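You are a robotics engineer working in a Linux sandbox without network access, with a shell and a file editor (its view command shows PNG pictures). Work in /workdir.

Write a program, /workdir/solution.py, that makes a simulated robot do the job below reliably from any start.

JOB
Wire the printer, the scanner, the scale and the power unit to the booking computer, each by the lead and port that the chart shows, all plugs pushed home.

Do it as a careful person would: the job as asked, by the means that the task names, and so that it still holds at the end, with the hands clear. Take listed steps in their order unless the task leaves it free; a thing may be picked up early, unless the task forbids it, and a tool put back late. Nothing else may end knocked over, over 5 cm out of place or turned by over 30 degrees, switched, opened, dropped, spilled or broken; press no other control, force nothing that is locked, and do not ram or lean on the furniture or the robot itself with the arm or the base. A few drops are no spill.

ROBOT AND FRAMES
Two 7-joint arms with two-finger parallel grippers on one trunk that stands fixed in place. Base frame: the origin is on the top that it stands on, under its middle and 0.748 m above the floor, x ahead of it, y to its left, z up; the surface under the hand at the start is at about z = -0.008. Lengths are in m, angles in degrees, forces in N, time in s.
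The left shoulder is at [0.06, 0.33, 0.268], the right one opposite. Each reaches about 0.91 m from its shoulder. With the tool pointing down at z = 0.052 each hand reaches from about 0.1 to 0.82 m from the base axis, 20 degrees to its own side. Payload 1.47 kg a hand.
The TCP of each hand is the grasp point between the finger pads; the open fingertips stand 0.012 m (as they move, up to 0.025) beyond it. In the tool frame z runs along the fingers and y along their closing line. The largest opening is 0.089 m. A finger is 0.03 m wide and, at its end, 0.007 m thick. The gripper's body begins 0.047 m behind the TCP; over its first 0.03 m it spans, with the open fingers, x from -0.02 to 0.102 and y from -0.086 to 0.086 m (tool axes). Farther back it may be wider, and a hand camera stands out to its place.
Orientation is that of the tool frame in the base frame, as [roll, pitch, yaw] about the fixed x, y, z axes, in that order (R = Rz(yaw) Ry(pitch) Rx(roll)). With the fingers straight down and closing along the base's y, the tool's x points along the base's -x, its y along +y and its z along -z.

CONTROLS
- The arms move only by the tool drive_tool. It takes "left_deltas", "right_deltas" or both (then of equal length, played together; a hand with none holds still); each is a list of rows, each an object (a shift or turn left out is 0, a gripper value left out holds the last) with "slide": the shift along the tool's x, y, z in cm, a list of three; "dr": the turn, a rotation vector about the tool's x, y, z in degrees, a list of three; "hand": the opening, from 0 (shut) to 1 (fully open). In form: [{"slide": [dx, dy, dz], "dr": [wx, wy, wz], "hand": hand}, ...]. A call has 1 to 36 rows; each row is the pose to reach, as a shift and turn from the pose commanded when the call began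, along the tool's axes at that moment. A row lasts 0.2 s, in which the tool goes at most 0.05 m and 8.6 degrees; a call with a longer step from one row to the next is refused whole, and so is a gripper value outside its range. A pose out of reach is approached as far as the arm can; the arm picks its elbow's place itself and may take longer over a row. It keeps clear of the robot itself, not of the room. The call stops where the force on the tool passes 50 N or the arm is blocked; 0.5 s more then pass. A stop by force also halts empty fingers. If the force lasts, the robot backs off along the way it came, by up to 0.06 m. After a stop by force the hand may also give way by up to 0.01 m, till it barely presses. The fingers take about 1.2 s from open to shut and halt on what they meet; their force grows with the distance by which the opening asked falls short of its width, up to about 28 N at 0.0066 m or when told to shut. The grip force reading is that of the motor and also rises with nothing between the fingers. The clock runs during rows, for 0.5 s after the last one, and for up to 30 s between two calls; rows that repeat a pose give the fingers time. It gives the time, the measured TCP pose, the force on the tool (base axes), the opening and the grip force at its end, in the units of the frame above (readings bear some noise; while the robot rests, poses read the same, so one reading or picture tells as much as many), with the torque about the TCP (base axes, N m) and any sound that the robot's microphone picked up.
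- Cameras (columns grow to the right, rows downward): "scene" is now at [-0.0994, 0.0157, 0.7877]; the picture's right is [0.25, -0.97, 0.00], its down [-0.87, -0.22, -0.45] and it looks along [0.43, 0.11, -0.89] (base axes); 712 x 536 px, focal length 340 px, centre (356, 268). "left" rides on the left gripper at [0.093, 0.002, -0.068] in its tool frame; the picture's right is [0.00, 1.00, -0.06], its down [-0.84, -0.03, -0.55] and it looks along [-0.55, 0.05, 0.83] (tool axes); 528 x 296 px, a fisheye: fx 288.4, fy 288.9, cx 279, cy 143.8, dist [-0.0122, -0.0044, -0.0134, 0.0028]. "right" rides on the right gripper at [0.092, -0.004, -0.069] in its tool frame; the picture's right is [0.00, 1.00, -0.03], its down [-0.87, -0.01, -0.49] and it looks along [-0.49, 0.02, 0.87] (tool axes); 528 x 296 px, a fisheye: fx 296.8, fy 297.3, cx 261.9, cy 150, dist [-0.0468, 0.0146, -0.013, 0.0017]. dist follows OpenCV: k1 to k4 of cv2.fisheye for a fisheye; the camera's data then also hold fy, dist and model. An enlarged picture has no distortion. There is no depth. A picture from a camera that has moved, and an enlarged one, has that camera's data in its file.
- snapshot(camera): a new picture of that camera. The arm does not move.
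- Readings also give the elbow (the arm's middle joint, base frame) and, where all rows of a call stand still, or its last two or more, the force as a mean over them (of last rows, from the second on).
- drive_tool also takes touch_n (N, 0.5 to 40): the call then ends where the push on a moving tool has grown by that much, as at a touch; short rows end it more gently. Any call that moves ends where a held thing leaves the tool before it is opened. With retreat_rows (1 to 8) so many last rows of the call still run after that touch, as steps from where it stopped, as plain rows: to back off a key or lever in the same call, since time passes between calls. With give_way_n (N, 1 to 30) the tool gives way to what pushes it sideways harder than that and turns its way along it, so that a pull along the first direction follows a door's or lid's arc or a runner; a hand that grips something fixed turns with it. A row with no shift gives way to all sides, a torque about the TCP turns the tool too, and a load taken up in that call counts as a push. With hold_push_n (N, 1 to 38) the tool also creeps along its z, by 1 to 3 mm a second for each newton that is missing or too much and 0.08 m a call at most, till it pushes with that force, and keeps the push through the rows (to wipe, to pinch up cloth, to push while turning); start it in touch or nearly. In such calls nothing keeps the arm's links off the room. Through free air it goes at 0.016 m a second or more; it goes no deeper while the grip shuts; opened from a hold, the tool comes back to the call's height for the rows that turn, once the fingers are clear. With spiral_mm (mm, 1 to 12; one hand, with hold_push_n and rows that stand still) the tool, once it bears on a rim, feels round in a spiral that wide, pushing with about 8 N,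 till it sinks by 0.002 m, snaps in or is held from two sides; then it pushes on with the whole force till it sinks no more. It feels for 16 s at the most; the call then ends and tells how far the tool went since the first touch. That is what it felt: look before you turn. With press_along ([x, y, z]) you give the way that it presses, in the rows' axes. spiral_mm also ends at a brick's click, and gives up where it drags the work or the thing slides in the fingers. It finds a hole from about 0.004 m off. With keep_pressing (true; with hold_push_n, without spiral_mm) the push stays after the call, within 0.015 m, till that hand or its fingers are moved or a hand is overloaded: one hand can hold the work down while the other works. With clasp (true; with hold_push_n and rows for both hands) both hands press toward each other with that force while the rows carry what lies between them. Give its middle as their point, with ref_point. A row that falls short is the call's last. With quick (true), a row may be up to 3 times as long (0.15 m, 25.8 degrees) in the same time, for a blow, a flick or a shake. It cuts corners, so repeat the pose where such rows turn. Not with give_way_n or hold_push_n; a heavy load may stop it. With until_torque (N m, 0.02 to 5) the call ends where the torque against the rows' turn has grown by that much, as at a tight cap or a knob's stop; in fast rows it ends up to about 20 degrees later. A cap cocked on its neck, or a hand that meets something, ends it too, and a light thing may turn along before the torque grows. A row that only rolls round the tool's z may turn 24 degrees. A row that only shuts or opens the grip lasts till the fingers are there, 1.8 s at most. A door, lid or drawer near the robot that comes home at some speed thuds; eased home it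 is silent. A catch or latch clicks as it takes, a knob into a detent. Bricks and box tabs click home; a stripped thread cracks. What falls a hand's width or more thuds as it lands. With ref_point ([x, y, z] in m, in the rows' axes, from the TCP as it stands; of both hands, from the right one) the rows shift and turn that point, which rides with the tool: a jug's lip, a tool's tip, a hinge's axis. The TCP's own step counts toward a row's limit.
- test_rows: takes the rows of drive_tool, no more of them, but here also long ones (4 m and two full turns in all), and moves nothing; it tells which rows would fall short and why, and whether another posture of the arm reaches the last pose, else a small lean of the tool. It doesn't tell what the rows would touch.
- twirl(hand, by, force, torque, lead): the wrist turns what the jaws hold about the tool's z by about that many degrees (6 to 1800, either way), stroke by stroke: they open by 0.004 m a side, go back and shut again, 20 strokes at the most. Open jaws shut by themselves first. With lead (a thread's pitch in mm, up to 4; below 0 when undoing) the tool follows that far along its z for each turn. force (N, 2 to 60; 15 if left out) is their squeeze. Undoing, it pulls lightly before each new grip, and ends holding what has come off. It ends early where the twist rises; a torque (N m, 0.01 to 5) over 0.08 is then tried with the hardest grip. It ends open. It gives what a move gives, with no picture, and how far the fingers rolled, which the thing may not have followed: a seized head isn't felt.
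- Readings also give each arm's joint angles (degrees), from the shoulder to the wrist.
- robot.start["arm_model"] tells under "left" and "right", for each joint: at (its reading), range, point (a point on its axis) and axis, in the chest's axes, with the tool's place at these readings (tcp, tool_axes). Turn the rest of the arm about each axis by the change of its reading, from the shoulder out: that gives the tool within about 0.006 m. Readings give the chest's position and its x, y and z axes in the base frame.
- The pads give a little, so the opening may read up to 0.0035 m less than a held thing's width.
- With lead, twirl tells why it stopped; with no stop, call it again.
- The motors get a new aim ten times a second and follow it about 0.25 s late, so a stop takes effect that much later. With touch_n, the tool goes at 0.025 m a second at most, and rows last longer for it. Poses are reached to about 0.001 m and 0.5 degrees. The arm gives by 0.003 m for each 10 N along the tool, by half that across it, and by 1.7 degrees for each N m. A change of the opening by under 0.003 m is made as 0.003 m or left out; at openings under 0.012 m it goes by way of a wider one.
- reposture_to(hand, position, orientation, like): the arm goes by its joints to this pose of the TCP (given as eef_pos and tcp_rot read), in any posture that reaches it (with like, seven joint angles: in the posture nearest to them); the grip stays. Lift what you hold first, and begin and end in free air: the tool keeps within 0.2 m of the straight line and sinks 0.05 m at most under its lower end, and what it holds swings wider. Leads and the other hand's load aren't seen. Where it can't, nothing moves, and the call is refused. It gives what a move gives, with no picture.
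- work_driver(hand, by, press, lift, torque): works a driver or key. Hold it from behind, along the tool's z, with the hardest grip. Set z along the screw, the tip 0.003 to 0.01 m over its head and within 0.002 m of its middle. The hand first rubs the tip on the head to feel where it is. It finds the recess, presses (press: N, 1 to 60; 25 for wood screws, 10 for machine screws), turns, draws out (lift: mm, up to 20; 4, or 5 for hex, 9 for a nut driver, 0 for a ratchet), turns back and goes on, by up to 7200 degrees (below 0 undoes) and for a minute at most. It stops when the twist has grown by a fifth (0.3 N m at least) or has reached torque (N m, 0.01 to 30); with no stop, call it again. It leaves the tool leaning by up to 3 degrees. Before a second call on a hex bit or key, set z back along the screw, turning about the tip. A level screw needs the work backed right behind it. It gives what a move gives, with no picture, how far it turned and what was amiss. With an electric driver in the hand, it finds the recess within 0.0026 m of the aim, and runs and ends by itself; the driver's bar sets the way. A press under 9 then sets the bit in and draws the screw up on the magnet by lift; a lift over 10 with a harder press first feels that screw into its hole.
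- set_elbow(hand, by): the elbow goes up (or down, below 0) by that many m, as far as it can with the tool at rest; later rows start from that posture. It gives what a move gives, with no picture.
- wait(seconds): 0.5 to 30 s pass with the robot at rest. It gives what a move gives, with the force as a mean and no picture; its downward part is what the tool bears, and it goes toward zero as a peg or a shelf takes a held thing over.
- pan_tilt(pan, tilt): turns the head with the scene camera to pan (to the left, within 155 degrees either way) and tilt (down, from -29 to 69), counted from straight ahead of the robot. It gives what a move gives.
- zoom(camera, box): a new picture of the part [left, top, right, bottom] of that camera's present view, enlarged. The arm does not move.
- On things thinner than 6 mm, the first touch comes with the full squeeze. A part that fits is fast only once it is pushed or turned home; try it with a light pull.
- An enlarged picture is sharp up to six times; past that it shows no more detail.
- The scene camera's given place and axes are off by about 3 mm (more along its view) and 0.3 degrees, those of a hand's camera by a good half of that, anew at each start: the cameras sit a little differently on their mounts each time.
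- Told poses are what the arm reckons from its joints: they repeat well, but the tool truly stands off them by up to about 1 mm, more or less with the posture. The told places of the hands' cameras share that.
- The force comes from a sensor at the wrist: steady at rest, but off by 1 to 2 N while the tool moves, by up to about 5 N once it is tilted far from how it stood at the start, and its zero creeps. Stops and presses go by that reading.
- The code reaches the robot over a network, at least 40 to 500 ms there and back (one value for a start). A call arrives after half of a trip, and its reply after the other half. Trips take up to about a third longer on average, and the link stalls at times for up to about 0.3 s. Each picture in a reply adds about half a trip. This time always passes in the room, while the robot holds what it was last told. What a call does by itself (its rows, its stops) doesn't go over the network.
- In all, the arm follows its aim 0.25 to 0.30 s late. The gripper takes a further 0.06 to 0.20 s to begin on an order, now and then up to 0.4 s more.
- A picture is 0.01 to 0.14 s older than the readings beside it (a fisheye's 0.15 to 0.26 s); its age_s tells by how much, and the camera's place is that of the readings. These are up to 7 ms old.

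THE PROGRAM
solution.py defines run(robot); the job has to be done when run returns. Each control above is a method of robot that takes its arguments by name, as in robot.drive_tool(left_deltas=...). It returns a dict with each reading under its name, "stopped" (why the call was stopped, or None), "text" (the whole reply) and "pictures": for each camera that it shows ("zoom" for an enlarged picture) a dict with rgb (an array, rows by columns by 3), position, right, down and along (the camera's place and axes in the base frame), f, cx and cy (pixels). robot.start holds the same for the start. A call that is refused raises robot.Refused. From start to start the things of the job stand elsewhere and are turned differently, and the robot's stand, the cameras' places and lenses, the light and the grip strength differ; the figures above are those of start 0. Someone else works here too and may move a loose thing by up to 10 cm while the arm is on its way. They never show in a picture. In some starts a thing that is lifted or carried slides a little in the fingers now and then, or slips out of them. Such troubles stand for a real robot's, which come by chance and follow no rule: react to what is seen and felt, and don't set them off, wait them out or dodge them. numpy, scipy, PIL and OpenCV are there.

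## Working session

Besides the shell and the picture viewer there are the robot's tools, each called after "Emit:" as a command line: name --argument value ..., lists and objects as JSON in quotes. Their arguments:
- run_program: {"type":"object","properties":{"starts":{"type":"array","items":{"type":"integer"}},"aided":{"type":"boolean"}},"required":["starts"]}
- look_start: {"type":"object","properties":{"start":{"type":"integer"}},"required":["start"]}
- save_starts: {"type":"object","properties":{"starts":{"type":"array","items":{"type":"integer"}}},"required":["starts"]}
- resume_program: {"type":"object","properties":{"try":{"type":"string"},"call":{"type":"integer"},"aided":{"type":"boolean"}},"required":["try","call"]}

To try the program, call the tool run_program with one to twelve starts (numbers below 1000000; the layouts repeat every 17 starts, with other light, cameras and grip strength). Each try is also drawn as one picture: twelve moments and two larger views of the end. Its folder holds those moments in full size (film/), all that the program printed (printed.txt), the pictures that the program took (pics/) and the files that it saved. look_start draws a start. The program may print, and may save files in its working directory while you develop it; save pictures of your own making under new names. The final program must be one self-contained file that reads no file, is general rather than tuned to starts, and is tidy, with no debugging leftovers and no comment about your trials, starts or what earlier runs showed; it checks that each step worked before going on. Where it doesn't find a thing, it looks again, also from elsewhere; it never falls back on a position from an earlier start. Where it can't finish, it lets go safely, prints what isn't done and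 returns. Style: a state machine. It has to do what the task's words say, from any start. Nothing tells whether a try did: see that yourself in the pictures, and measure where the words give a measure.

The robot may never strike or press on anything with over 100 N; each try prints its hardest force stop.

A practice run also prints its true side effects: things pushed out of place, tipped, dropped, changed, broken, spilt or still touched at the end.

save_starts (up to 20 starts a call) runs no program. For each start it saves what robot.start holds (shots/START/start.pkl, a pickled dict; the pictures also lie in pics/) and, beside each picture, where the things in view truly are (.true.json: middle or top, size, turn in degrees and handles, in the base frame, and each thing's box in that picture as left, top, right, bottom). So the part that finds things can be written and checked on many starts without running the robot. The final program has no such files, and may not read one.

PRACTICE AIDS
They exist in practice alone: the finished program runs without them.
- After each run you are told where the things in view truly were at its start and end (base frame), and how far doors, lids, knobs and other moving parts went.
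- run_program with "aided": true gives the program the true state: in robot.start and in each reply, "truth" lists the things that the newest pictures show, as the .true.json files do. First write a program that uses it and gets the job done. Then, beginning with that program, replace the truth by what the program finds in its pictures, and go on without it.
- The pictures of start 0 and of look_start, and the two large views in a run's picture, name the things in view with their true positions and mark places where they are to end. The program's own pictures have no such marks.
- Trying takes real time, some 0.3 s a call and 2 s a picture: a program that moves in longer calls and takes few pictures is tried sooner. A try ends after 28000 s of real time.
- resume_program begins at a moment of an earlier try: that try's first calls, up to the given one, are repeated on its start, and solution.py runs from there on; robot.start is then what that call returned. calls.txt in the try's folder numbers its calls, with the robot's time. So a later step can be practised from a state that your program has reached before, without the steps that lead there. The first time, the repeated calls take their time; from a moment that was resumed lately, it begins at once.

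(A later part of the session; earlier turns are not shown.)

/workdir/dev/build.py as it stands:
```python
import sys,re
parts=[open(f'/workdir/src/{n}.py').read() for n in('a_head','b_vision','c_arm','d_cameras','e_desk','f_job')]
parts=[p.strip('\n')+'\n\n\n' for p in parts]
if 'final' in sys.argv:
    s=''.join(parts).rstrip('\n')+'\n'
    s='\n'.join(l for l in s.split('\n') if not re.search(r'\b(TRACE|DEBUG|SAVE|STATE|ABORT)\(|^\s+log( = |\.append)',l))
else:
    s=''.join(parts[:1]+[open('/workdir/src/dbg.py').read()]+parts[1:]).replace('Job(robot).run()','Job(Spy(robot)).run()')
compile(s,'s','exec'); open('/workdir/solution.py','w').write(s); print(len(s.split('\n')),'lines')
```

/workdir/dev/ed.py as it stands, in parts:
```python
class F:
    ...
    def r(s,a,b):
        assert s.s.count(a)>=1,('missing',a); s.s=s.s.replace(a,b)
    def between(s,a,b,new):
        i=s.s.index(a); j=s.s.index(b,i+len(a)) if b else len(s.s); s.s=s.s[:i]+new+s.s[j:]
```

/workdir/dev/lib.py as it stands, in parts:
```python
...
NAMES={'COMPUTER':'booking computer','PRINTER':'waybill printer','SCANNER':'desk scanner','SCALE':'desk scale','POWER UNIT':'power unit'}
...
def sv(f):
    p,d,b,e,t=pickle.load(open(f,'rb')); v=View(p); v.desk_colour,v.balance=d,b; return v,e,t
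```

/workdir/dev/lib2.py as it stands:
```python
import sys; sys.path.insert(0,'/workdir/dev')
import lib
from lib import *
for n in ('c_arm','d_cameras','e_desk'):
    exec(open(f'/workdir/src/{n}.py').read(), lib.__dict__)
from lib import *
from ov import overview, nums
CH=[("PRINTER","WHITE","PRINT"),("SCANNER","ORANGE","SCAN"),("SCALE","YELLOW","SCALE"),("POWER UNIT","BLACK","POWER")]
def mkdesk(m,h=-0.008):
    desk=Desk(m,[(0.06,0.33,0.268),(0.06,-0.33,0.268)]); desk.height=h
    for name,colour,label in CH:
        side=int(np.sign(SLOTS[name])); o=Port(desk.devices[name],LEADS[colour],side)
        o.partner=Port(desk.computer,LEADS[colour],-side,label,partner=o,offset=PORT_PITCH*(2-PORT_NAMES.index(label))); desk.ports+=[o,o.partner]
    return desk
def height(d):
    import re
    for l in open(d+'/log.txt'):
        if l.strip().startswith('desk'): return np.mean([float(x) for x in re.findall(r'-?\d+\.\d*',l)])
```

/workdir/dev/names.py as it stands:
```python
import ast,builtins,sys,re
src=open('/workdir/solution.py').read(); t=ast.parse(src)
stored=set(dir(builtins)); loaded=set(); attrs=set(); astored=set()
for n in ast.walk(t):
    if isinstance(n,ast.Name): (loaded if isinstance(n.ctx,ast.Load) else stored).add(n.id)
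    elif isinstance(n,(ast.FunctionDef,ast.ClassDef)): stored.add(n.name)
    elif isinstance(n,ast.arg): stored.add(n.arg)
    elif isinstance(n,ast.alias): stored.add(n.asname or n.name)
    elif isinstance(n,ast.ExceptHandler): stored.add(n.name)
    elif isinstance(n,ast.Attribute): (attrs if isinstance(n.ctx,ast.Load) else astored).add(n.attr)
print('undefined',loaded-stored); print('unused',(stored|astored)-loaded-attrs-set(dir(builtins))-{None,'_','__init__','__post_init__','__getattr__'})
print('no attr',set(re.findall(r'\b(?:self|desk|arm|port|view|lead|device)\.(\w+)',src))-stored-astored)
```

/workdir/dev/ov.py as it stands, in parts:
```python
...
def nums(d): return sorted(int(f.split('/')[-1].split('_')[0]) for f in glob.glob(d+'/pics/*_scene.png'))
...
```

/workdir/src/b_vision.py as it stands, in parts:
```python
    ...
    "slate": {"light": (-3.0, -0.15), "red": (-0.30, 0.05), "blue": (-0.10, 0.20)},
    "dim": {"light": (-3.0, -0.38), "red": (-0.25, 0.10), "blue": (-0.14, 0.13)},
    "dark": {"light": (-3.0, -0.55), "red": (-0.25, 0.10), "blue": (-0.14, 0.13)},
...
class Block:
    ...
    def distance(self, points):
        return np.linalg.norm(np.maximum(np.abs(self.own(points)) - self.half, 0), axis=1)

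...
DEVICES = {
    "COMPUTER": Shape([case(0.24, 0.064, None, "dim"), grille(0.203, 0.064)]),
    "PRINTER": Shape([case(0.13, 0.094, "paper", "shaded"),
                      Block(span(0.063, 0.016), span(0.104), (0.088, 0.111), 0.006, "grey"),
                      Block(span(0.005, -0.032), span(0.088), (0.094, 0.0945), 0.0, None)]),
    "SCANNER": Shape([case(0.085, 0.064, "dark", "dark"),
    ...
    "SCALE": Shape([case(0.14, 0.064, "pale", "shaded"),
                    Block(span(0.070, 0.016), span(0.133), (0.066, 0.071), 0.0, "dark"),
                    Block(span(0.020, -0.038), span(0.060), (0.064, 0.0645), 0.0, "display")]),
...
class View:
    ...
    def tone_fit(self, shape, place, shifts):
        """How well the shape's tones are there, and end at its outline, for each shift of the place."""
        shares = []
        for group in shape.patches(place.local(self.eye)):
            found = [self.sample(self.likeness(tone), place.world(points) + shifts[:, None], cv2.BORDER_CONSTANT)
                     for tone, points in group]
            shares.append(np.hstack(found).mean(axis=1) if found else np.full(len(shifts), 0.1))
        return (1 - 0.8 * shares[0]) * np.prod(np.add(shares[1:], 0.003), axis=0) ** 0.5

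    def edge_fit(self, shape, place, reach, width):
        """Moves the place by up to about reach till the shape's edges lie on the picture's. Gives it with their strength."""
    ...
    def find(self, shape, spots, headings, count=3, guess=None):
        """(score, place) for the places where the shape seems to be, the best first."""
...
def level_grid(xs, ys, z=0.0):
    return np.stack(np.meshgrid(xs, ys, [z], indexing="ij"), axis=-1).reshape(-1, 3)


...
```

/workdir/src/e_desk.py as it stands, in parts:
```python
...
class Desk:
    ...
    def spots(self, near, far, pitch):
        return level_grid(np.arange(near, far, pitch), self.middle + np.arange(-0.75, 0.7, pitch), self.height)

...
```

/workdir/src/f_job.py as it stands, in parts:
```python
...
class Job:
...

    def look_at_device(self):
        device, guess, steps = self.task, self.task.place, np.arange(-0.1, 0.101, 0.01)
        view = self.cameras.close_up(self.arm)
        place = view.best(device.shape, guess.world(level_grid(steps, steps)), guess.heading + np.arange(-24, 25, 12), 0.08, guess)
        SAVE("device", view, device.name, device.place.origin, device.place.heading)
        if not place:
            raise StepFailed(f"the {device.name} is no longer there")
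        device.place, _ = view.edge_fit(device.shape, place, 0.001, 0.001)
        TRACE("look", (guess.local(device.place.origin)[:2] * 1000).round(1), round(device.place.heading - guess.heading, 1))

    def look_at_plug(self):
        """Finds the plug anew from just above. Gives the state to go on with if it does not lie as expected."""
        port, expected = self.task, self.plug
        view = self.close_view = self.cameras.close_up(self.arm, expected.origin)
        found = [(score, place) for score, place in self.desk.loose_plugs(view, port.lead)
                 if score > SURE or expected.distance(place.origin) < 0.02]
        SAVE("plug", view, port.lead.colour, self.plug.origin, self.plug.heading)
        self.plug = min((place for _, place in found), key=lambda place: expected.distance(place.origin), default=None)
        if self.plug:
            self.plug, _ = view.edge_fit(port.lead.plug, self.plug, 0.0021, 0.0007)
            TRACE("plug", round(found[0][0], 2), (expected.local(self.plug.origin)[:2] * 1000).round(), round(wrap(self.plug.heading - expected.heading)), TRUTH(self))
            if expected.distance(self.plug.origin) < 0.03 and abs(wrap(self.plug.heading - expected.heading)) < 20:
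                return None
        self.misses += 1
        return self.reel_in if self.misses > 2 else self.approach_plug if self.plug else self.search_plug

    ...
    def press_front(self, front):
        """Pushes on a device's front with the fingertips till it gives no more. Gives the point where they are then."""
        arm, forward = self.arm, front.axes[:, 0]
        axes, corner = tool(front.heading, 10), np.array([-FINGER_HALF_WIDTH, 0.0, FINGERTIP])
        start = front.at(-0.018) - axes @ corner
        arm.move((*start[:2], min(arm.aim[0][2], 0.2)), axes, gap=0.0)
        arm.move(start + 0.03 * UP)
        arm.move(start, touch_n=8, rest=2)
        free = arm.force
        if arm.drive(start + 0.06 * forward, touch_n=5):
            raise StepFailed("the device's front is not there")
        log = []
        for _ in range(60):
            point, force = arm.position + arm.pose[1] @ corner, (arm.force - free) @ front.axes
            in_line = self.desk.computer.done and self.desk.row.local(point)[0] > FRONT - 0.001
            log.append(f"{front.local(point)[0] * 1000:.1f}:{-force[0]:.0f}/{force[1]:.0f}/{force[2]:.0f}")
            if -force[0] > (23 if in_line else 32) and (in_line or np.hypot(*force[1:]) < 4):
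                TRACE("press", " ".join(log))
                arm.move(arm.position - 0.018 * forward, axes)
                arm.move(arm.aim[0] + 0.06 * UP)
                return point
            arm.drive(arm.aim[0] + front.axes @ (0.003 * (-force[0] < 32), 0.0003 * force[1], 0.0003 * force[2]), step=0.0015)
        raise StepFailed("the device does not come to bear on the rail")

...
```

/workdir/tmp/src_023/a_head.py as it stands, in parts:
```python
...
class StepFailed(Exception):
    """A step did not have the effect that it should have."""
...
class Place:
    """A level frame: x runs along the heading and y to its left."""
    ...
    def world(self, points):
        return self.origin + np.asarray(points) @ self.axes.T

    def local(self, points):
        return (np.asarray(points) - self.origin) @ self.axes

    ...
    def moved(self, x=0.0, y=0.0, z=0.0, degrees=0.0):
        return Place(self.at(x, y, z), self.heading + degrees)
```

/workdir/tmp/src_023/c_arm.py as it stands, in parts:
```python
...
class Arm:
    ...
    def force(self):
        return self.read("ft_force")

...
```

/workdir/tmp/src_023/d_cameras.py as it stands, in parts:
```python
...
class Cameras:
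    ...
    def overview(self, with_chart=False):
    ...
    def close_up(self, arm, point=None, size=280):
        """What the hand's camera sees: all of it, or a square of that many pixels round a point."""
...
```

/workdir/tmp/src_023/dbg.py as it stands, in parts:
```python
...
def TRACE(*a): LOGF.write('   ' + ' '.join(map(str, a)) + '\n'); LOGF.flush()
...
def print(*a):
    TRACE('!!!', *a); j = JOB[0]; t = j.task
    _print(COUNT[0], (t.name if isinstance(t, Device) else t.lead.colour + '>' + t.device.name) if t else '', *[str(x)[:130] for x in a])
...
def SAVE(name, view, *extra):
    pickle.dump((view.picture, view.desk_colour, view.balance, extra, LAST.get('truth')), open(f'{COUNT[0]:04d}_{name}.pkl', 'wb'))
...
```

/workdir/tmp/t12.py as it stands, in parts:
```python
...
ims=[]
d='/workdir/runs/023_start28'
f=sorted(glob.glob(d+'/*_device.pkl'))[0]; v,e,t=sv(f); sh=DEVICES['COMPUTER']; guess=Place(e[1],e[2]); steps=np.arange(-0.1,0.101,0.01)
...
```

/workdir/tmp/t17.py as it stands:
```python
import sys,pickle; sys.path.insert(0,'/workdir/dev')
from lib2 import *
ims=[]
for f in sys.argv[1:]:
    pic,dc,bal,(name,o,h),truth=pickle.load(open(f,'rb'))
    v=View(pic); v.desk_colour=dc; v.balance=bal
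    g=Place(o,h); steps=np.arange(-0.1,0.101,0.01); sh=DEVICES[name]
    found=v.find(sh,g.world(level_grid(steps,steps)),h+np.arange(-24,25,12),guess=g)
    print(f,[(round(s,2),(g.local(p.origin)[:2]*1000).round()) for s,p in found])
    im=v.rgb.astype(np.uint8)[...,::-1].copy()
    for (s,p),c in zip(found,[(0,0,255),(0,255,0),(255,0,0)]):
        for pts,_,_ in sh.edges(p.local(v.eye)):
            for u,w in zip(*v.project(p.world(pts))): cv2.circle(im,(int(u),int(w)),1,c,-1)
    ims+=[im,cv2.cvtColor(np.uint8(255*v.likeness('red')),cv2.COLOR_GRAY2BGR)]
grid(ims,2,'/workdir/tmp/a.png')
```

View /workdir/tmp/a.png

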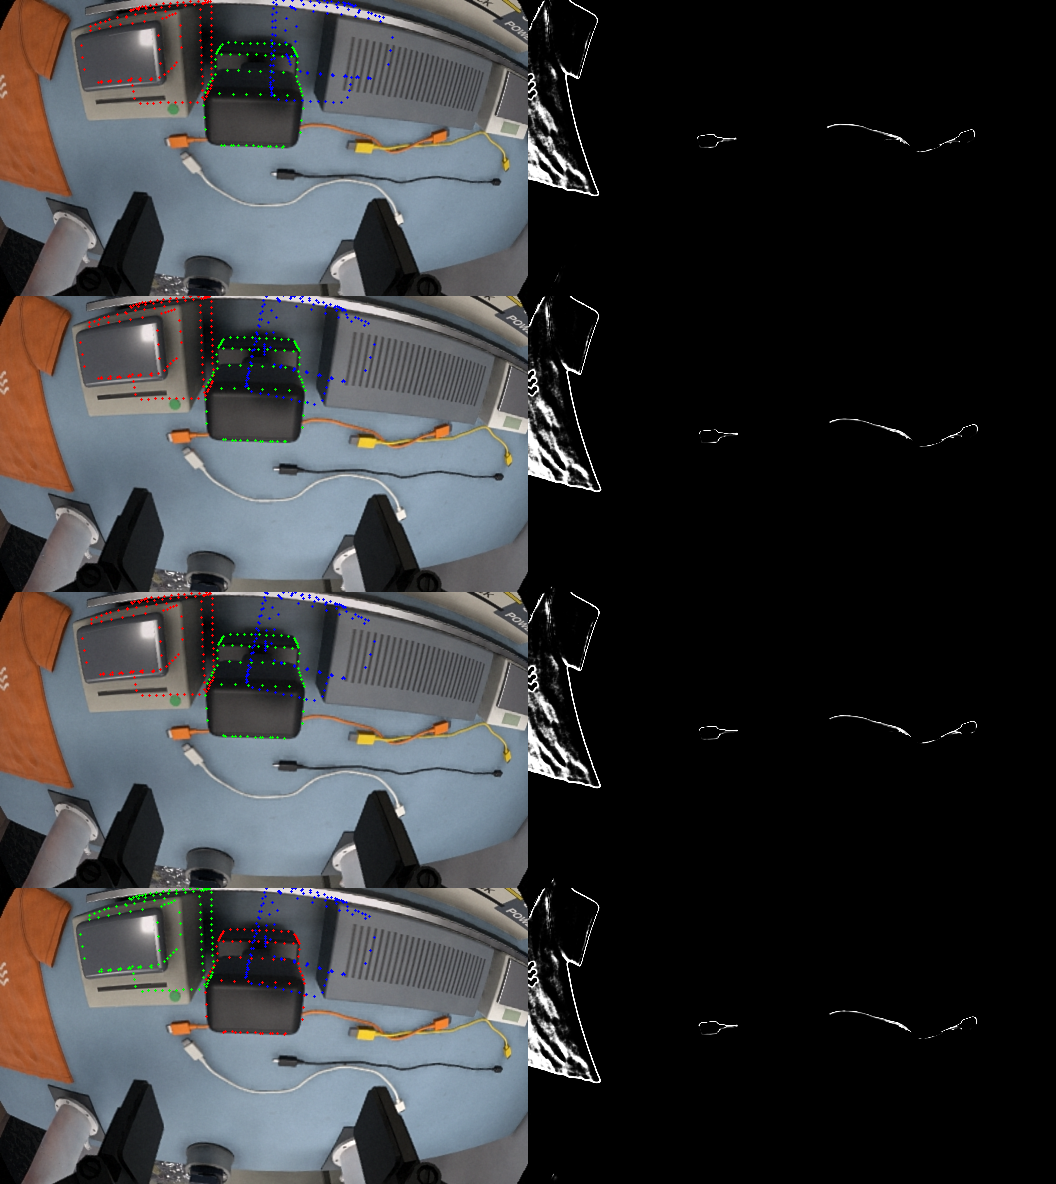

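```bash
cd /workdir && sed -n 10,30p runs/024_start29/log.txt | cut -c1-700; cat dev/lib.py | head -40
```

```text
   desk [-0.005  -0.0048]
22 t45 choose 
29 t52 seat_device COMPUTER
   begin right 0 0.59 [  63.  -26.  -44.  127.  -19.   73. -156.]
   look [-4.6  4.8] 0.8
     53 r [440.8, -248.5, 59.8] e [-23.0, -3.1, -13.6] F [-0.6, -0.1, -0.5] 0.0 stopped in row 1 (right hand): the force on the tool passed its limit at 56 N (the readings are from 
   press 2.7:-0/0/0 4.4:3/1/1 4.4:9/0/3 6.8:8/-0/-0 9.7:10/0/2 12.9:10/0/3 15.2:12/1/4 16.9:12/2/0 16.9:26/2/15 16.9:16/2/-8 17.0:40/-0/22 16.5:19/0/-10 17.0:31/1/1 16.9:39/1/7 16.9:31/1/-5 16.9:46/1/18 16.9:0/0/-1 17.0:7/-0/4 17.1:13/1/4 17.1:18/1/6 17.0:19/-0/2 17.0:29/2/9 17.0:28/1/-0 17.0:36/1/6 17.0:33/1/1
     77 r [444.3, -323.7, 50.7] e [-22.4, -0.4, -7.7] F [-0.3, -0.3, -0.4] 0.0 stopped in row 4 (right hand): the force on the tool passed its limit at 59 N (the readings are from 
   press 15.9:2/-0/-0 15.9:10/0/6 15.9:11/-1/0 15.9:22/-1/7 15.9:24/-1/6 15.8:27/-0/2 15.8:35/0/8 15.8:29/-0/-6 15.8:44/-0/13 15.7:30/0/-11 15.9:1/-0/-0 15.8:6/1/3 15.8:12/-0/4 15.8:19/-1/6 15.8:22/-1/3 15.8:31/0/10 15.8:30/-1/1 15.9:39/-1/8 16.0:33/-0/-3
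   press 17.8:1/0/0 18.0:10/-0/4 18.1:12/1/3 18.0:18/1/5 18.0:26/1/8 17.9:25/3/1 17.9:33/-0/5 17.9:30/1/0 17.8:36/1/5 17.9:35/0/2
   seated COMPUTER [0. 0. 0.] 3.28
102 t172 find_ports COMPUTER
   words [0.8  0.84 0.87 0.84 0.79]
   port 0.8 [ 0.   0.2 -2.4]
104 t174 seat_device SCALE
   begin right 0 0.01 [-37. -10.  15. 120.   3.  69. 150.]
   look [-5.3  5.9] 0.7
   press 0.9:1/-0/0 1.0:6/2/1 1.0:12/1/3 4.7:10/-0/1 6.3:13/1/2 6.3:18/1/5 8.6:20/2/4 9.7:23/2/3
   seated SCALE [  -0.6 -223.7    0. ] 3.28
123 t207 find_ports SCALE
   port 0.96 [ 0.   1.4 -1.2]
import glob,pickle,time,sys,json
exec(open('/workdir/src/a_head.py').read()+open('/workdir/src/b_vision.py').read())
L=pickle.load(open('/workdir/dev/layouts.pkl','rb'))
NAMES={'COMPUTER':'booking computer','PRINTER':'waybill printer','SCANNER':'desk scanner','SCALE':'desk scale','POWER UNIT':'power unit'}
def pv(f):
    r=pickle.load(open(f,'rb')); return View(list(r['pictures'].values())[0]),r
def lv(f):
    p=json.load(open(f[:-4]+'.json')); p['rgb']=cv2.imread(f)[...,::-1].copy(); return View(p)
def draw(im,v,shape,place,k=1,col=(0,255,255)):
    for pts,_,_ in shape.edges(place.local(v.eye)):
        if len(pts):
            for u,w in zip(*v.project(place.world(pts))): cv2.circle(im,(int(u*k),int(w*k)),1,col,-1)
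def bgr(v,k=1): return cv2.resize(v.rgb.astype(np.uint8)[...,::-1],None,fx=k,fy=k,interpolation=cv2.INTER_CUBIC)
def grid(ims,cols,out):
    h=max(m.shape[0] for m in ims); w=max(m.shape[1] for m in ims)
    ims=[np.pad(m,((0,h-m.shape[0]),(0,w-m.shape[1]),(0,0))) for m in ims]; ims+=[ims[0]*0]*(-len(ims)%cols)
    cv2.imwrite(out,np.vstack([np.hstack(ims[i:i+cols]) for i in range(0,len(ims),cols)]))
def scene(i):
    d=glob.glob(f'/workdir/runs/01[23]_start{i}')[0]; rs=[pickle.load(open(f'{d}/{n}.pkl','rb')) for n in('view','chart','z0','z2','z1')]
    v=View(mosaic(rs[0]['pictures']['scene'],[r['pictures']['zoom'] for r in rs[1:]],3)); r=rs[0]
    z0=[t for t in r['truth'] if 'plug' in t['name']][0]['foot_top_z'][0]
    a=v.eye-v.axes[:,2]*v.eye[2]/v.axes[2,2]
    v.desk_colour=usual_colour(v.flatten(np.array([.32,a[1],z0]),np.array([0,-1,0]),np.array([1,0,0]),.8,.14,.005))
    px=v.rgb[::4,::4].reshape(-1,3); px=px[(px.mean(1)>1.15*v.desk_colour.mean())&(px.max(1)<250)&(px.min(1)>.7*px.max(1))]
    w=np.median(px/px[:,1:2],axis=0); v.balance=np.array([.985,1,.965])/w
    return v,a,z0,r['truth']
def TRACE(*a): print(*a,end=' ')
def sv(f):
    p,d,b,e,t=pickle.load(open(f,'rb')); v=View(p); v.desk_colour,v.balance=d,b; return v,e,t
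```

```bash
cd /workdir && cat > tmp/t18.py <<'E'
import sys,pickle; sys.path.insert(0,'/workdir/dev')
from lib2 import *
import collections
res=collections.defaultdict(list)
for f in sorted(glob.glob('/workdir/runs/0[12][0-9]_start*/*_device.pkl')):
    if int(f.split('/')[-2][:3])<19: continue
    v,(name,o,h),truth=sv(f)
    g=Place(o,h); steps=np.arange(-0.1,0.101,0.01); sh=DEVICES[name]
    found=v.find(sh,g.world(level_grid(steps,steps)),h+np.arange(-24,25,12),guess=g)
    near=max([s for s,p in found if g.distance(p.origin)<.03],default=0); far=max([s for s,p in found if g.distance(p.origin)>=.03],default=0)
    res[name].append((round(float(near),2),round(float(far),2),f.split('/')[-2][1:].replace('_start',':')+':'+f.split('/')[-1][:4]))
for k,v in res.items():
    print(k,len(v),'med',np.median([a[0] for a in v]),sorted(v)[:7],'ratio',sorted(v,key=lambda a:a[0]/(a[1]+.001))[:5])
E
timeout 560 python tmp/t18.py
```

```text
COMPUTER 40 med 0.32 [(0.25, 0.14, '19:21:0753'), (0.27, 0.0, '23:28:0076'), (0.27, 0.0, '23:28:0166'), (0.27, 0.0, '24:28:0033'), (0.27, 0.13, '19:21:0933'), (0.28, 0.0, '23:28:0033'), (0.28, 0.0, '23:28:0119')] ratio [(0.29, 0.24, '23:26:0776'), (0.44, 0.33, '23:27:0033'), (0.36, 0.26, '23:26:0034'), (0.25, 0.14, '19:21:0753'), (0.27, 0.13, '19:21:0933')]
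SCALE 25 med 0.26 [(0.09, 0.09, '24:26:0088'), (0.1, 0.09, '23:26:0087'), (0.15, 0.0, '19:17:0083'), (0.18, 0.0, '20:19:0086'), (0.18, 0.0, '23:28:0468'), (0.18, 0.0, '23:33:0085'), (0.2, 0.0, '20:18:0093')] ratio [(0.09, 0.09, '24:26:0088'), (0.1, 0.09, '23:26:0087'), (0.15, 0.0, '19:17:0083'), (0.18, 0.0, '20:19:0086'), (0.18, 0.0, '23:28:0468')]
SCANNER 42 med 0.28500000000000003 [(0.09, 0.09, '23:29:0123'), (0.09, 0.09, '24:29:0132'), (0.09, 0.09, '24:29:0149'), (0.09, 0.09, '24:29:0166'), (0.09, 0.09, '24:29:0183'), (0.1, 0.04, '23:28:0498'), (0.1, 0.06, '23:26:0115')] ratio [(0.09, 0.09, '23:29:0123'), (0.09, 0.09, '24:29:0132'), (0.09, 0.09, '24:29:0149'), (0.09, 0.09, '24:29:0166'), (0.09, 0.09, '24:29:0183')]
PRINTER 44 med 0.46 [(0.28, 0.0, '20:25:0159'), (0.32, 0.0, '19:20:0144'), (0.35, 0.0, '20:25:0180'), (0.37, 0.12, '24:26:0161'), (0.38, 0.0, '24:27:0169'), (0.38, 0.13, '23:26:0161'), (0.39, 0.0, '19:17:0173')] ratio [(0.38, 0.13, '23:26:0161'), (0.37, 0.12, '24:26:0161'), (0.5, 0.15, '23:30:0146'), (0.28, 0.0, '20:25:0159'), (0.32, 0.0, '19:20:0144')]
POWER UNIT 46 med 0.42 [(0.22, 0.0, '23:33:0162'), (0.28, 0.0, '20:22:0191'), (0.31, 0.0, '20:18:0200'), (0.32, 0.0, '23:27:0190'), (0.32, 0.0, '24:27:0212'), (0.34, 0.0, '24:28:0215'), (0.35, 0.0, '20:19:0176')] ratio [(0.22, 0.0, '23:33:0162'), (0.28, 0.0, '20:22:0191'), (0.31, 0.0, '20:18:0200'), (0.32, 0.0, '23:27:0190'), (0.32, 0.0, '24:27:0212')]
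```

```bash
cd /workdir && sed -i "s/v.likeness('red')/v.likeness(TONE)/; s/^ims=\[\]/ims=[]; import os; TONE=os.environ.get('T','red')/" tmp/t17.py && T=dark python tmp/t17.py runs/024_start26/0088_device.pkl runs/019_start17/0083_device.pkl
```

```text
runs/024_start26/0088_device.pkl [(np.float64(0.09), array([-2., -2.])), (np.float64(0.09), array([-2., 33.]))]
runs/019_start17/0083_device.pkl [(np.float64(0.15), array([-6.,  2.]))]
```

View /workdir/tmp/a.png

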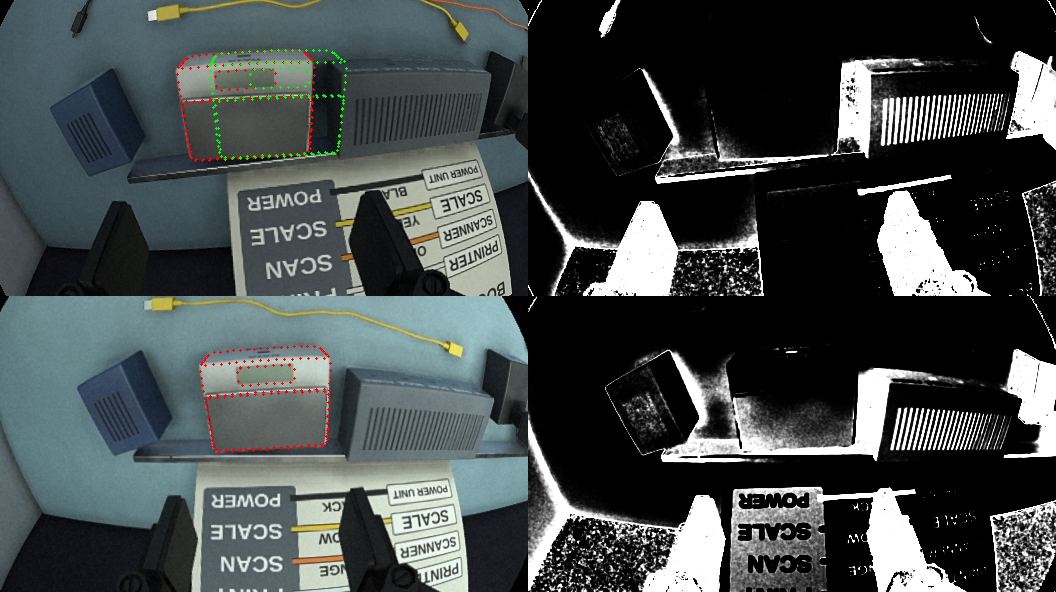

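```bash
cd /workdir && cat > tmp/t18.py <<'E'
import sys,pickle; sys.path.insert(0,'/workdir/dev')
from lib2 import *
import collections
res=collections.defaultdict(list); fal=collections.defaultdict(list); rng=np.random.default_rng(0); t0=time.time()
for f in sorted(glob.glob('/workdir/runs/0[12][0-9]_start*/*_device.pkl')):
    if int(f.split('/')[-2][:3])<19 or '023_start28' in f: continue
    v,(name,o,h),truth=sv(f)
    g=Place(o,h); sh=DEVICES[name]
    def fit(g):
        p,_=v.edge_fit(sh,g,0.021,0.003); p,s=v.edge_fit(sh,p,0.002,0.001); return p,s,v.tone_fit(sh,p,np.zeros((1,3)))[0]
    p,s,t=fit(g); tr=[x for x in truth or [] if x['name']==NAMES[name]]
    steps=np.arange(-0.02,0.021,0.01); q=v.find(sh,g.world(level_grid(steps,steps)),h+np.arange(-12,13,12),guess=g)[0][1]
    res[name].append((round(float(s),2),round(float(t),2),round(1000*p.distance(q.origin)),f.split('/')[-2][1:].replace('_start',':')+':'+f.split('/')[-1][:4]))
    a=rng.uniform(0,6.3); r=rng.uniform(.035,.1); p2,s2,t2=fit(p.moved(r*np.cos(a),r*np.sin(a),0,rng.uniform(-10,10)))
    if p2.distance(p.origin)>.005: fal[name].append((round(float(s2),2),round(float(t2),2)))
for k,v in res.items():
    print(k,len(v),'med',np.median([a[0] for a in v]),sorted(v)[:4],'dist',sorted(v,key=lambda a:-a[2])[:3],'mintone',min(a[1] for a in v),'\n  false',sorted(fal[k])[-8:])
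print(time.time()-t0)
E
timeout 560 python tmp/t18.py
```

```text
COMPUTER 30 med 0.37 [(0.3, 0.74, 1, '24:28:0033'), (0.32, 0.86, 0, '20:22:0033'), (0.33, 0.64, 0, '19:21:0753'), (0.33, 0.73, 0, '19:21:0976')] dist [(0.4, 0.87, 2, '19:24:0033'), (0.34, 0.81, 1, '19:17:0033'), (0.39, 0.76, 1, '19:21:0034')] mintone 0.64 
  false [(0.29, 0.06), (0.29, 0.19), (0.3, 0.44), (0.31, 0.5), (0.32, 0.2), (0.33, 0.62), (0.34, 0.6), (0.35, 0.2)]
SCALE 24 med 0.5 [(0.45, 0.49, 2, '24:29:0110'), (0.46, 0.3, 2, '19:17:0083'), (0.46, 0.36, 2, '20:18:0093'), (0.46, 0.5, 1, '23:29:0100')] dist [(0.46, 0.3, 2, '19:17:0083'), (0.5, 0.51, 2, '19:20:0095'), (0.51, 0.63, 2, '19:24:0086')] mintone 0.14 
  false [(0.29, 0.04), (0.3, 0.01), (0.3, 0.02), (0.31, 0.37), (0.32, 0.0), (0.33, 0.05), (0.34, 0.29), (0.35, 0.34)]
SCANNER 40 med 0.52 [(0.4, 0.55, 2, '20:23:0946'), (0.42, 0.6, 0, '22:23:0104'), (0.43, 0.55, 1, '19:17:0132'), (0.45, 0.5, 0, '23:32:0112')] dist [(0.4, 0.55, 2, '20:23:0946'), (0.56, 0.16, 2, '23:27:0106'), (0.58, 0.16, 2, '24:27:0105')] mintone 0.15 
  false [(0.33, 0.01), (0.33, 0.01), (0.34, 0.08), (0.34, 0.12), (0.35, 0.01), (0.37, 0.02), (0.4, 0.14), (0.43, 0.11)]
PRINTER 44 med 0.525 [(0.45, 0.69, 0, '19:17:0173'), (0.45, 0.69, 0, '22:23:0123'), (0.46, 0.63, 0, '20:25:0180'), (0.46, 0.68, 0, '22:23:0137')] dist [(0.58, 0.72, 3, '20:18:0157'), (0.62, 0.7, 3, '23:26:0161'), (0.63, 0.69, 3, '24:26:0161')] mintone 0.51 
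  false [(0.3, 0.51), (0.32, 0.36), (0.34, 0.36), (0.35, 0.36), (0.35, 0.42), (0.35, 0.49), (0.35, 0.61), (0.39, 0.53)]
POWER UNIT 46 med 0.45 [(0.38, 0.75, 0, '24:28:0215'), (0.39, 0.81, 0, '22:23:0157'), (0.39, 0.96, 1, '24:31:0176'), (0.4, 0.83, 0, '20:23:0213')] dist [(0.49, 0.75, 2, '19:24:0150'), (0.5, 0.93, 2, '24:26:0203'), (0.42, 0.95, 1, '19:21:0194')] mintone 0.4 
  false [(0.26, 0.06), (0.27, 0.03), (0.27, 0.28), (0.3, 0.03), (0.31, 0.72), (0.34, 0.06), (0.35, 0.56), (0.41, 0.23)]
69.66792321205139
```

```bash
cd /workdir && cat > tmp/e.py <<'E'
import sys; sys.path.insert(0,'/workdir/dev')
from ed import F
with F('b_vision') as f:
    f.r('''    "dim": {''','''    "steel": {"light": (-3.0, -0.10), "red": (-0.25, 0.10), "blue": (-0.14, 0.13)},
    "dim": {''')
    f.r('(0.066, 0.071), 0.0, "dark")','(0.066, 0.071), 0.0, "steel")')
    f.r("""            shares.append(np.hstack(found).mean(axis=1) if found else np.full(len(shifts), 0.1))""","""            shares.append(np.hstack(found).mean(axis=1) if found else np.full(len(shifts), 0.4))""")
with F('f_job') as f:
    f.between("    def look_at_device(self):","    def look_at_plug(self):",'''    def look_at_device(self):
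        """Finds the device anew from above, and makes sure that it does not rather stand somewhere else."""
        device, guess, steps = self.task, self.task.place, np.arange(-0.1, 0.101, 0.01)
        view = self.cameras.close_up(self.arm)
        found = view.find(device.shape, guess.world(level_grid(steps, steps)), guess.heading + np.arange(-24, 25, 12), guess=guess)
        score, place = max(found, key=lambda item: item[0] * (1.3 if guess.distance(item[1].origin) < 0.03 else 1.0))
        SAVE("device", view, device.name, device.place.origin, device.place.heading)
        if score < 0.08 or guess.distance(place.origin) > 0.03:
            raise StepFailed(f"the {device.name} is no longer there")
        device.place, _ = view.edge_fit(device.shape, place, 0.001, 0.001)
        TRACE("look", (guess.local(device.place.origin)[:2] * 1000).round(1), round(device.place.heading - guess.heading, 1))

''')
    f.r("(0.003 * (-force[0] < 32), 0.0003 * force[1], 0.0003 * force[2])","(np.interp(-force[0], (20, 32, 33), (0.003, 0.0015, 0)), *0.0002 * force[1:])")
E
cat dev/ed.py; cp -r src tmp/src_024; python tmp/e.py; grep -n "def look_at_plug" src/f_job.py; cat > tmp/t18.py <<'E'
import sys,pickle; sys.path.insert(0,'/workdir/dev')
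from lib2 import *
import collections
res=collections.defaultdict(list)
for f in sorted(glob.glob('/workdir/runs/0[12][0-9]_start*/*_device.pkl')):
    if int(f.split('/')[-2][:3])<19: continue
    v,(name,o,h),truth=sv(f)
    if name not in ('SCALE','SCANNER'): continue
    g=Place(o,h); steps=np.arange(-0.1,0.101,0.01); sh=DEVICES[name]
    found=v.find(sh,g.world(level_grid(steps,steps)),h+np.arange(-24,25,12),guess=g)
    near=max([s for s,p in found if g.distance(p.origin)<.03],default=0); far=max([s for s,p in found if g.distance(p.origin)>=.03],default=0)
    res[name].append((round(float(near),2),round(float(far),2),f.split('/')[-2][1:].replace('_start',':')+':'+f.split('/')[-1][:4]))
for k,v in res.items():
    print(k,len(v),'med',np.median([a[0] for a in v]),sorted(v)[:5],'ratio',sorted(v,key=lambda a:a[0]/(a[1]+.001))[:4])
E
timeout 560 python tmp/t18.py; cat dev/ov.py
```

```text
class F:
    def __init__(s,n): s.p=f'/workdir/src/{n}.py'; s.s=open(s.p).read()
    def __enter__(s): return s
    def __exit__(s,*a):
        if a[0] is None: open(s.p,'w').write(s.s)
    def r(s,a,b):
        assert s.s.count(a)>=1,('missing',a); s.s=s.s.replace(a,b)
    def between(s,a,b,new):
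        i=s.s.index(a); j=s.s.index(b,i+len(a)) if b else len(s.s); s.s=s.s[:i]+new+s.s[j:]
373:    def look_at_plug(self):
SCALE 25 med 0.3 [(0.24, 0.0, '19:17:0083'), (0.25, 0.0, '20:18:0093'), (0.26, 0.0, '19:20:0095'), (0.26, 0.0, '20:23:0089'), (0.26, 0.0, '22:23:0084')] ratio [(0.24, 0.0, '19:17:0083'), (0.25, 0.0, '20:18:0093'), (0.26, 0.0, '19:20:0095'), (0.26, 0.0, '20:23:0089')]
SCANNER 42 med 0.295 [(0.17, 0.17, '24:29:0149'), (0.17, 0.18, '24:29:0132'), (0.18, 0.17, '23:29:0123'), (0.18, 0.17, '24:29:0183'), (0.18, 0.18, '24:29:0166')] ratio [(0.17, 0.18, '24:29:0132'), (0.17, 0.17, '24:29:0149'), (0.18, 0.18, '24:29:0166'), (0.18, 0.17, '23:29:0123')]
# ov.py run start out cols width nums... : overview mosaics (cropped to desk)
import sys,glob
sys.path.insert(0,'/workdir/dev')
from lib import *
def overview(d,n):
    fs=sorted(glob.glob(d+'/pics/*.png'),key=lambda f:int(f.split('/')[-1].split('_')[0]))
    i=[k for k,f in enumerate(fs) if f.endswith('_scene.png') and int(f.split('/')[-1].split('_')[0])==n][0]
    parts=[]
    for f in fs[i+1:i+5]:
        v=lv(f)
        if 'zoom' in f and v.eye[2]>0.7: parts.append(v.picture)
    v=View(mosaic(lv(fs[i]).picture,parts,3))
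    a=v.eye-v.axes[:,2]*v.eye[2]/v.axes[2,2]
    v.desk_colour=usual_colour(v.flatten(np.array([.32,a[1],0]),np.array([0,-1,0]),np.array([1,0,0]),.8,.14,.005))
    px=v.rgb[::4,::4].reshape(-1,3); px=px[(px.mean(1)>1.15*v.desk_colour.mean())&(px.max(1)<250)&(px.min(1)>.7*px.max(1))]
    w=np.median(px/px[:,1:2],axis=0); v.balance=np.array([.985,1,.965])/w
    return v,a[1]
def nums(d): return sorted(int(f.split('/')[-1].split('_')[0]) for f in glob.glob(d+'/pics/*_scene.png'))
if __name__=='__main__':
    d=glob.glob(f'/workdir/runs/{sys.argv[1]}_start{sys.argv[2]}')[0]
    if len(sys.argv)<4: print(nums(d)); sys.exit()
    cols,w=int(sys.argv[3]),int(sys.argv[4]); ims=[]
    for n in sys.argv[5:]:
        n=nums(d)[int(n[1:])] if n[0]=='i' else int(n)
        v,m=overview(d,n)
        im=v.flatten(np.array([.33,m-0.05,0.005]),np.array([0,-1,0]),np.array([1,0,0]),1.2,.52,1.2/w).astype(np.uint8)[...,::-1].copy()
        cv2.putText(im,str(n),(3,15),0,.5,(0,255,255),1); ims.append(im)
    grid(ims,cols,'/workdir/tmp/a.png')
```

```bash
cd /workdir && sed -i 's/item\[0\] \* (1.3 if guess/item[0] * (1.5 if guess/' src/f_job.py && cat > tmp/t19.py <<'E'
import sys; sys.path.insert(0,'/workdir/dev')
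from lib2 import *
import collections
from multiprocessing import Pool
cv2.setNumThreads(1)
def one(d):
    v,m=overview(d,nums(d)[1]); desk=mkdesk(m,height(d)); out=[]
    for name,dev in desk.devices.items():
        f=v.find(dev.shape,desk.spots(0.24,0.7,0.01),np.arange(-84,85,12))
        out.append((name,round(float(f[0][0]),2),round(float(f[1][0]),2) if len(f)>1 else 0,d.split('start')[-1]))
    return out
ds={}
for d in sorted(glob.glob('/workdir/runs/0*_start*')):
    if int(d.split('/')[-1][:3]) in (16,17,18,19,20,23,24) and glob.glob(d+'/log.txt') and height(d) is not None: ds[d.split('start')[-1]]=d
res=collections.defaultdict(list)
for o in Pool(2).map(one,list(ds.values())):
    for name,*r in o: res[name].append(tuple(r))
for k,v in res.items(): print(k,len(v),sorted(v)[:3],'ratio',sorted(v,key=lambda a:a[0]/(a[1]+.001))[:4])
E
nproc; timeout 570 python tmp/t19.py
```

```text
2
COMPUTER 17 [(0.32, 0.27, '19'), (0.34, 0.15, '24'), (0.34, 0.27, '31')] ratio [(0.32, 0.27, '19'), (0.35, 0.28, '29'), (0.34, 0.27, '31'), (0.35, 0.27, '28')]
SCALE 17 [(0.31, 0, '17'), (0.31, 0, '24'), (0.32, 0, '18')] ratio [(0.35, 0.11, '20'), (0.33, 0.09, '25'), (0.37, 0.1, '22'), (0.35, 0.08, '21')]
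SCANNER 17 [(0.29, 0.11, '30'), (0.3, 0.08, '33'), (0.3, 0.09, '32')] ratio [(0.31, 0.14, '24'), (0.29, 0.11, '30'), (0.37, 0.14, '20'), (0.31, 0.11, '29')]
PRINTER 17 [(0.4, 0.26, '32'), (0.42, 0.15, '23'), (0.42, 0.16, '25')] ratio [(0.4, 0.26, '32'), (0.53, 0.3, '26'), (0.54, 0.24, '28'), (0.55, 0.23, '17')]
POWER UNIT 17 [(0.29, 0, '22'), (0.33, 0, '24'), (0.37, 0, '28')] ratio [(0.29, 0, '22'), (0.33, 0, '24'), (0.37, 0, '28'), (0.48, 0, '29')]
```

```bash
cd /workdir && python dev/build.py && python dev/names.py
```

```text
1821 lines
undefined set()
unused {'time'}
no attr set()
```

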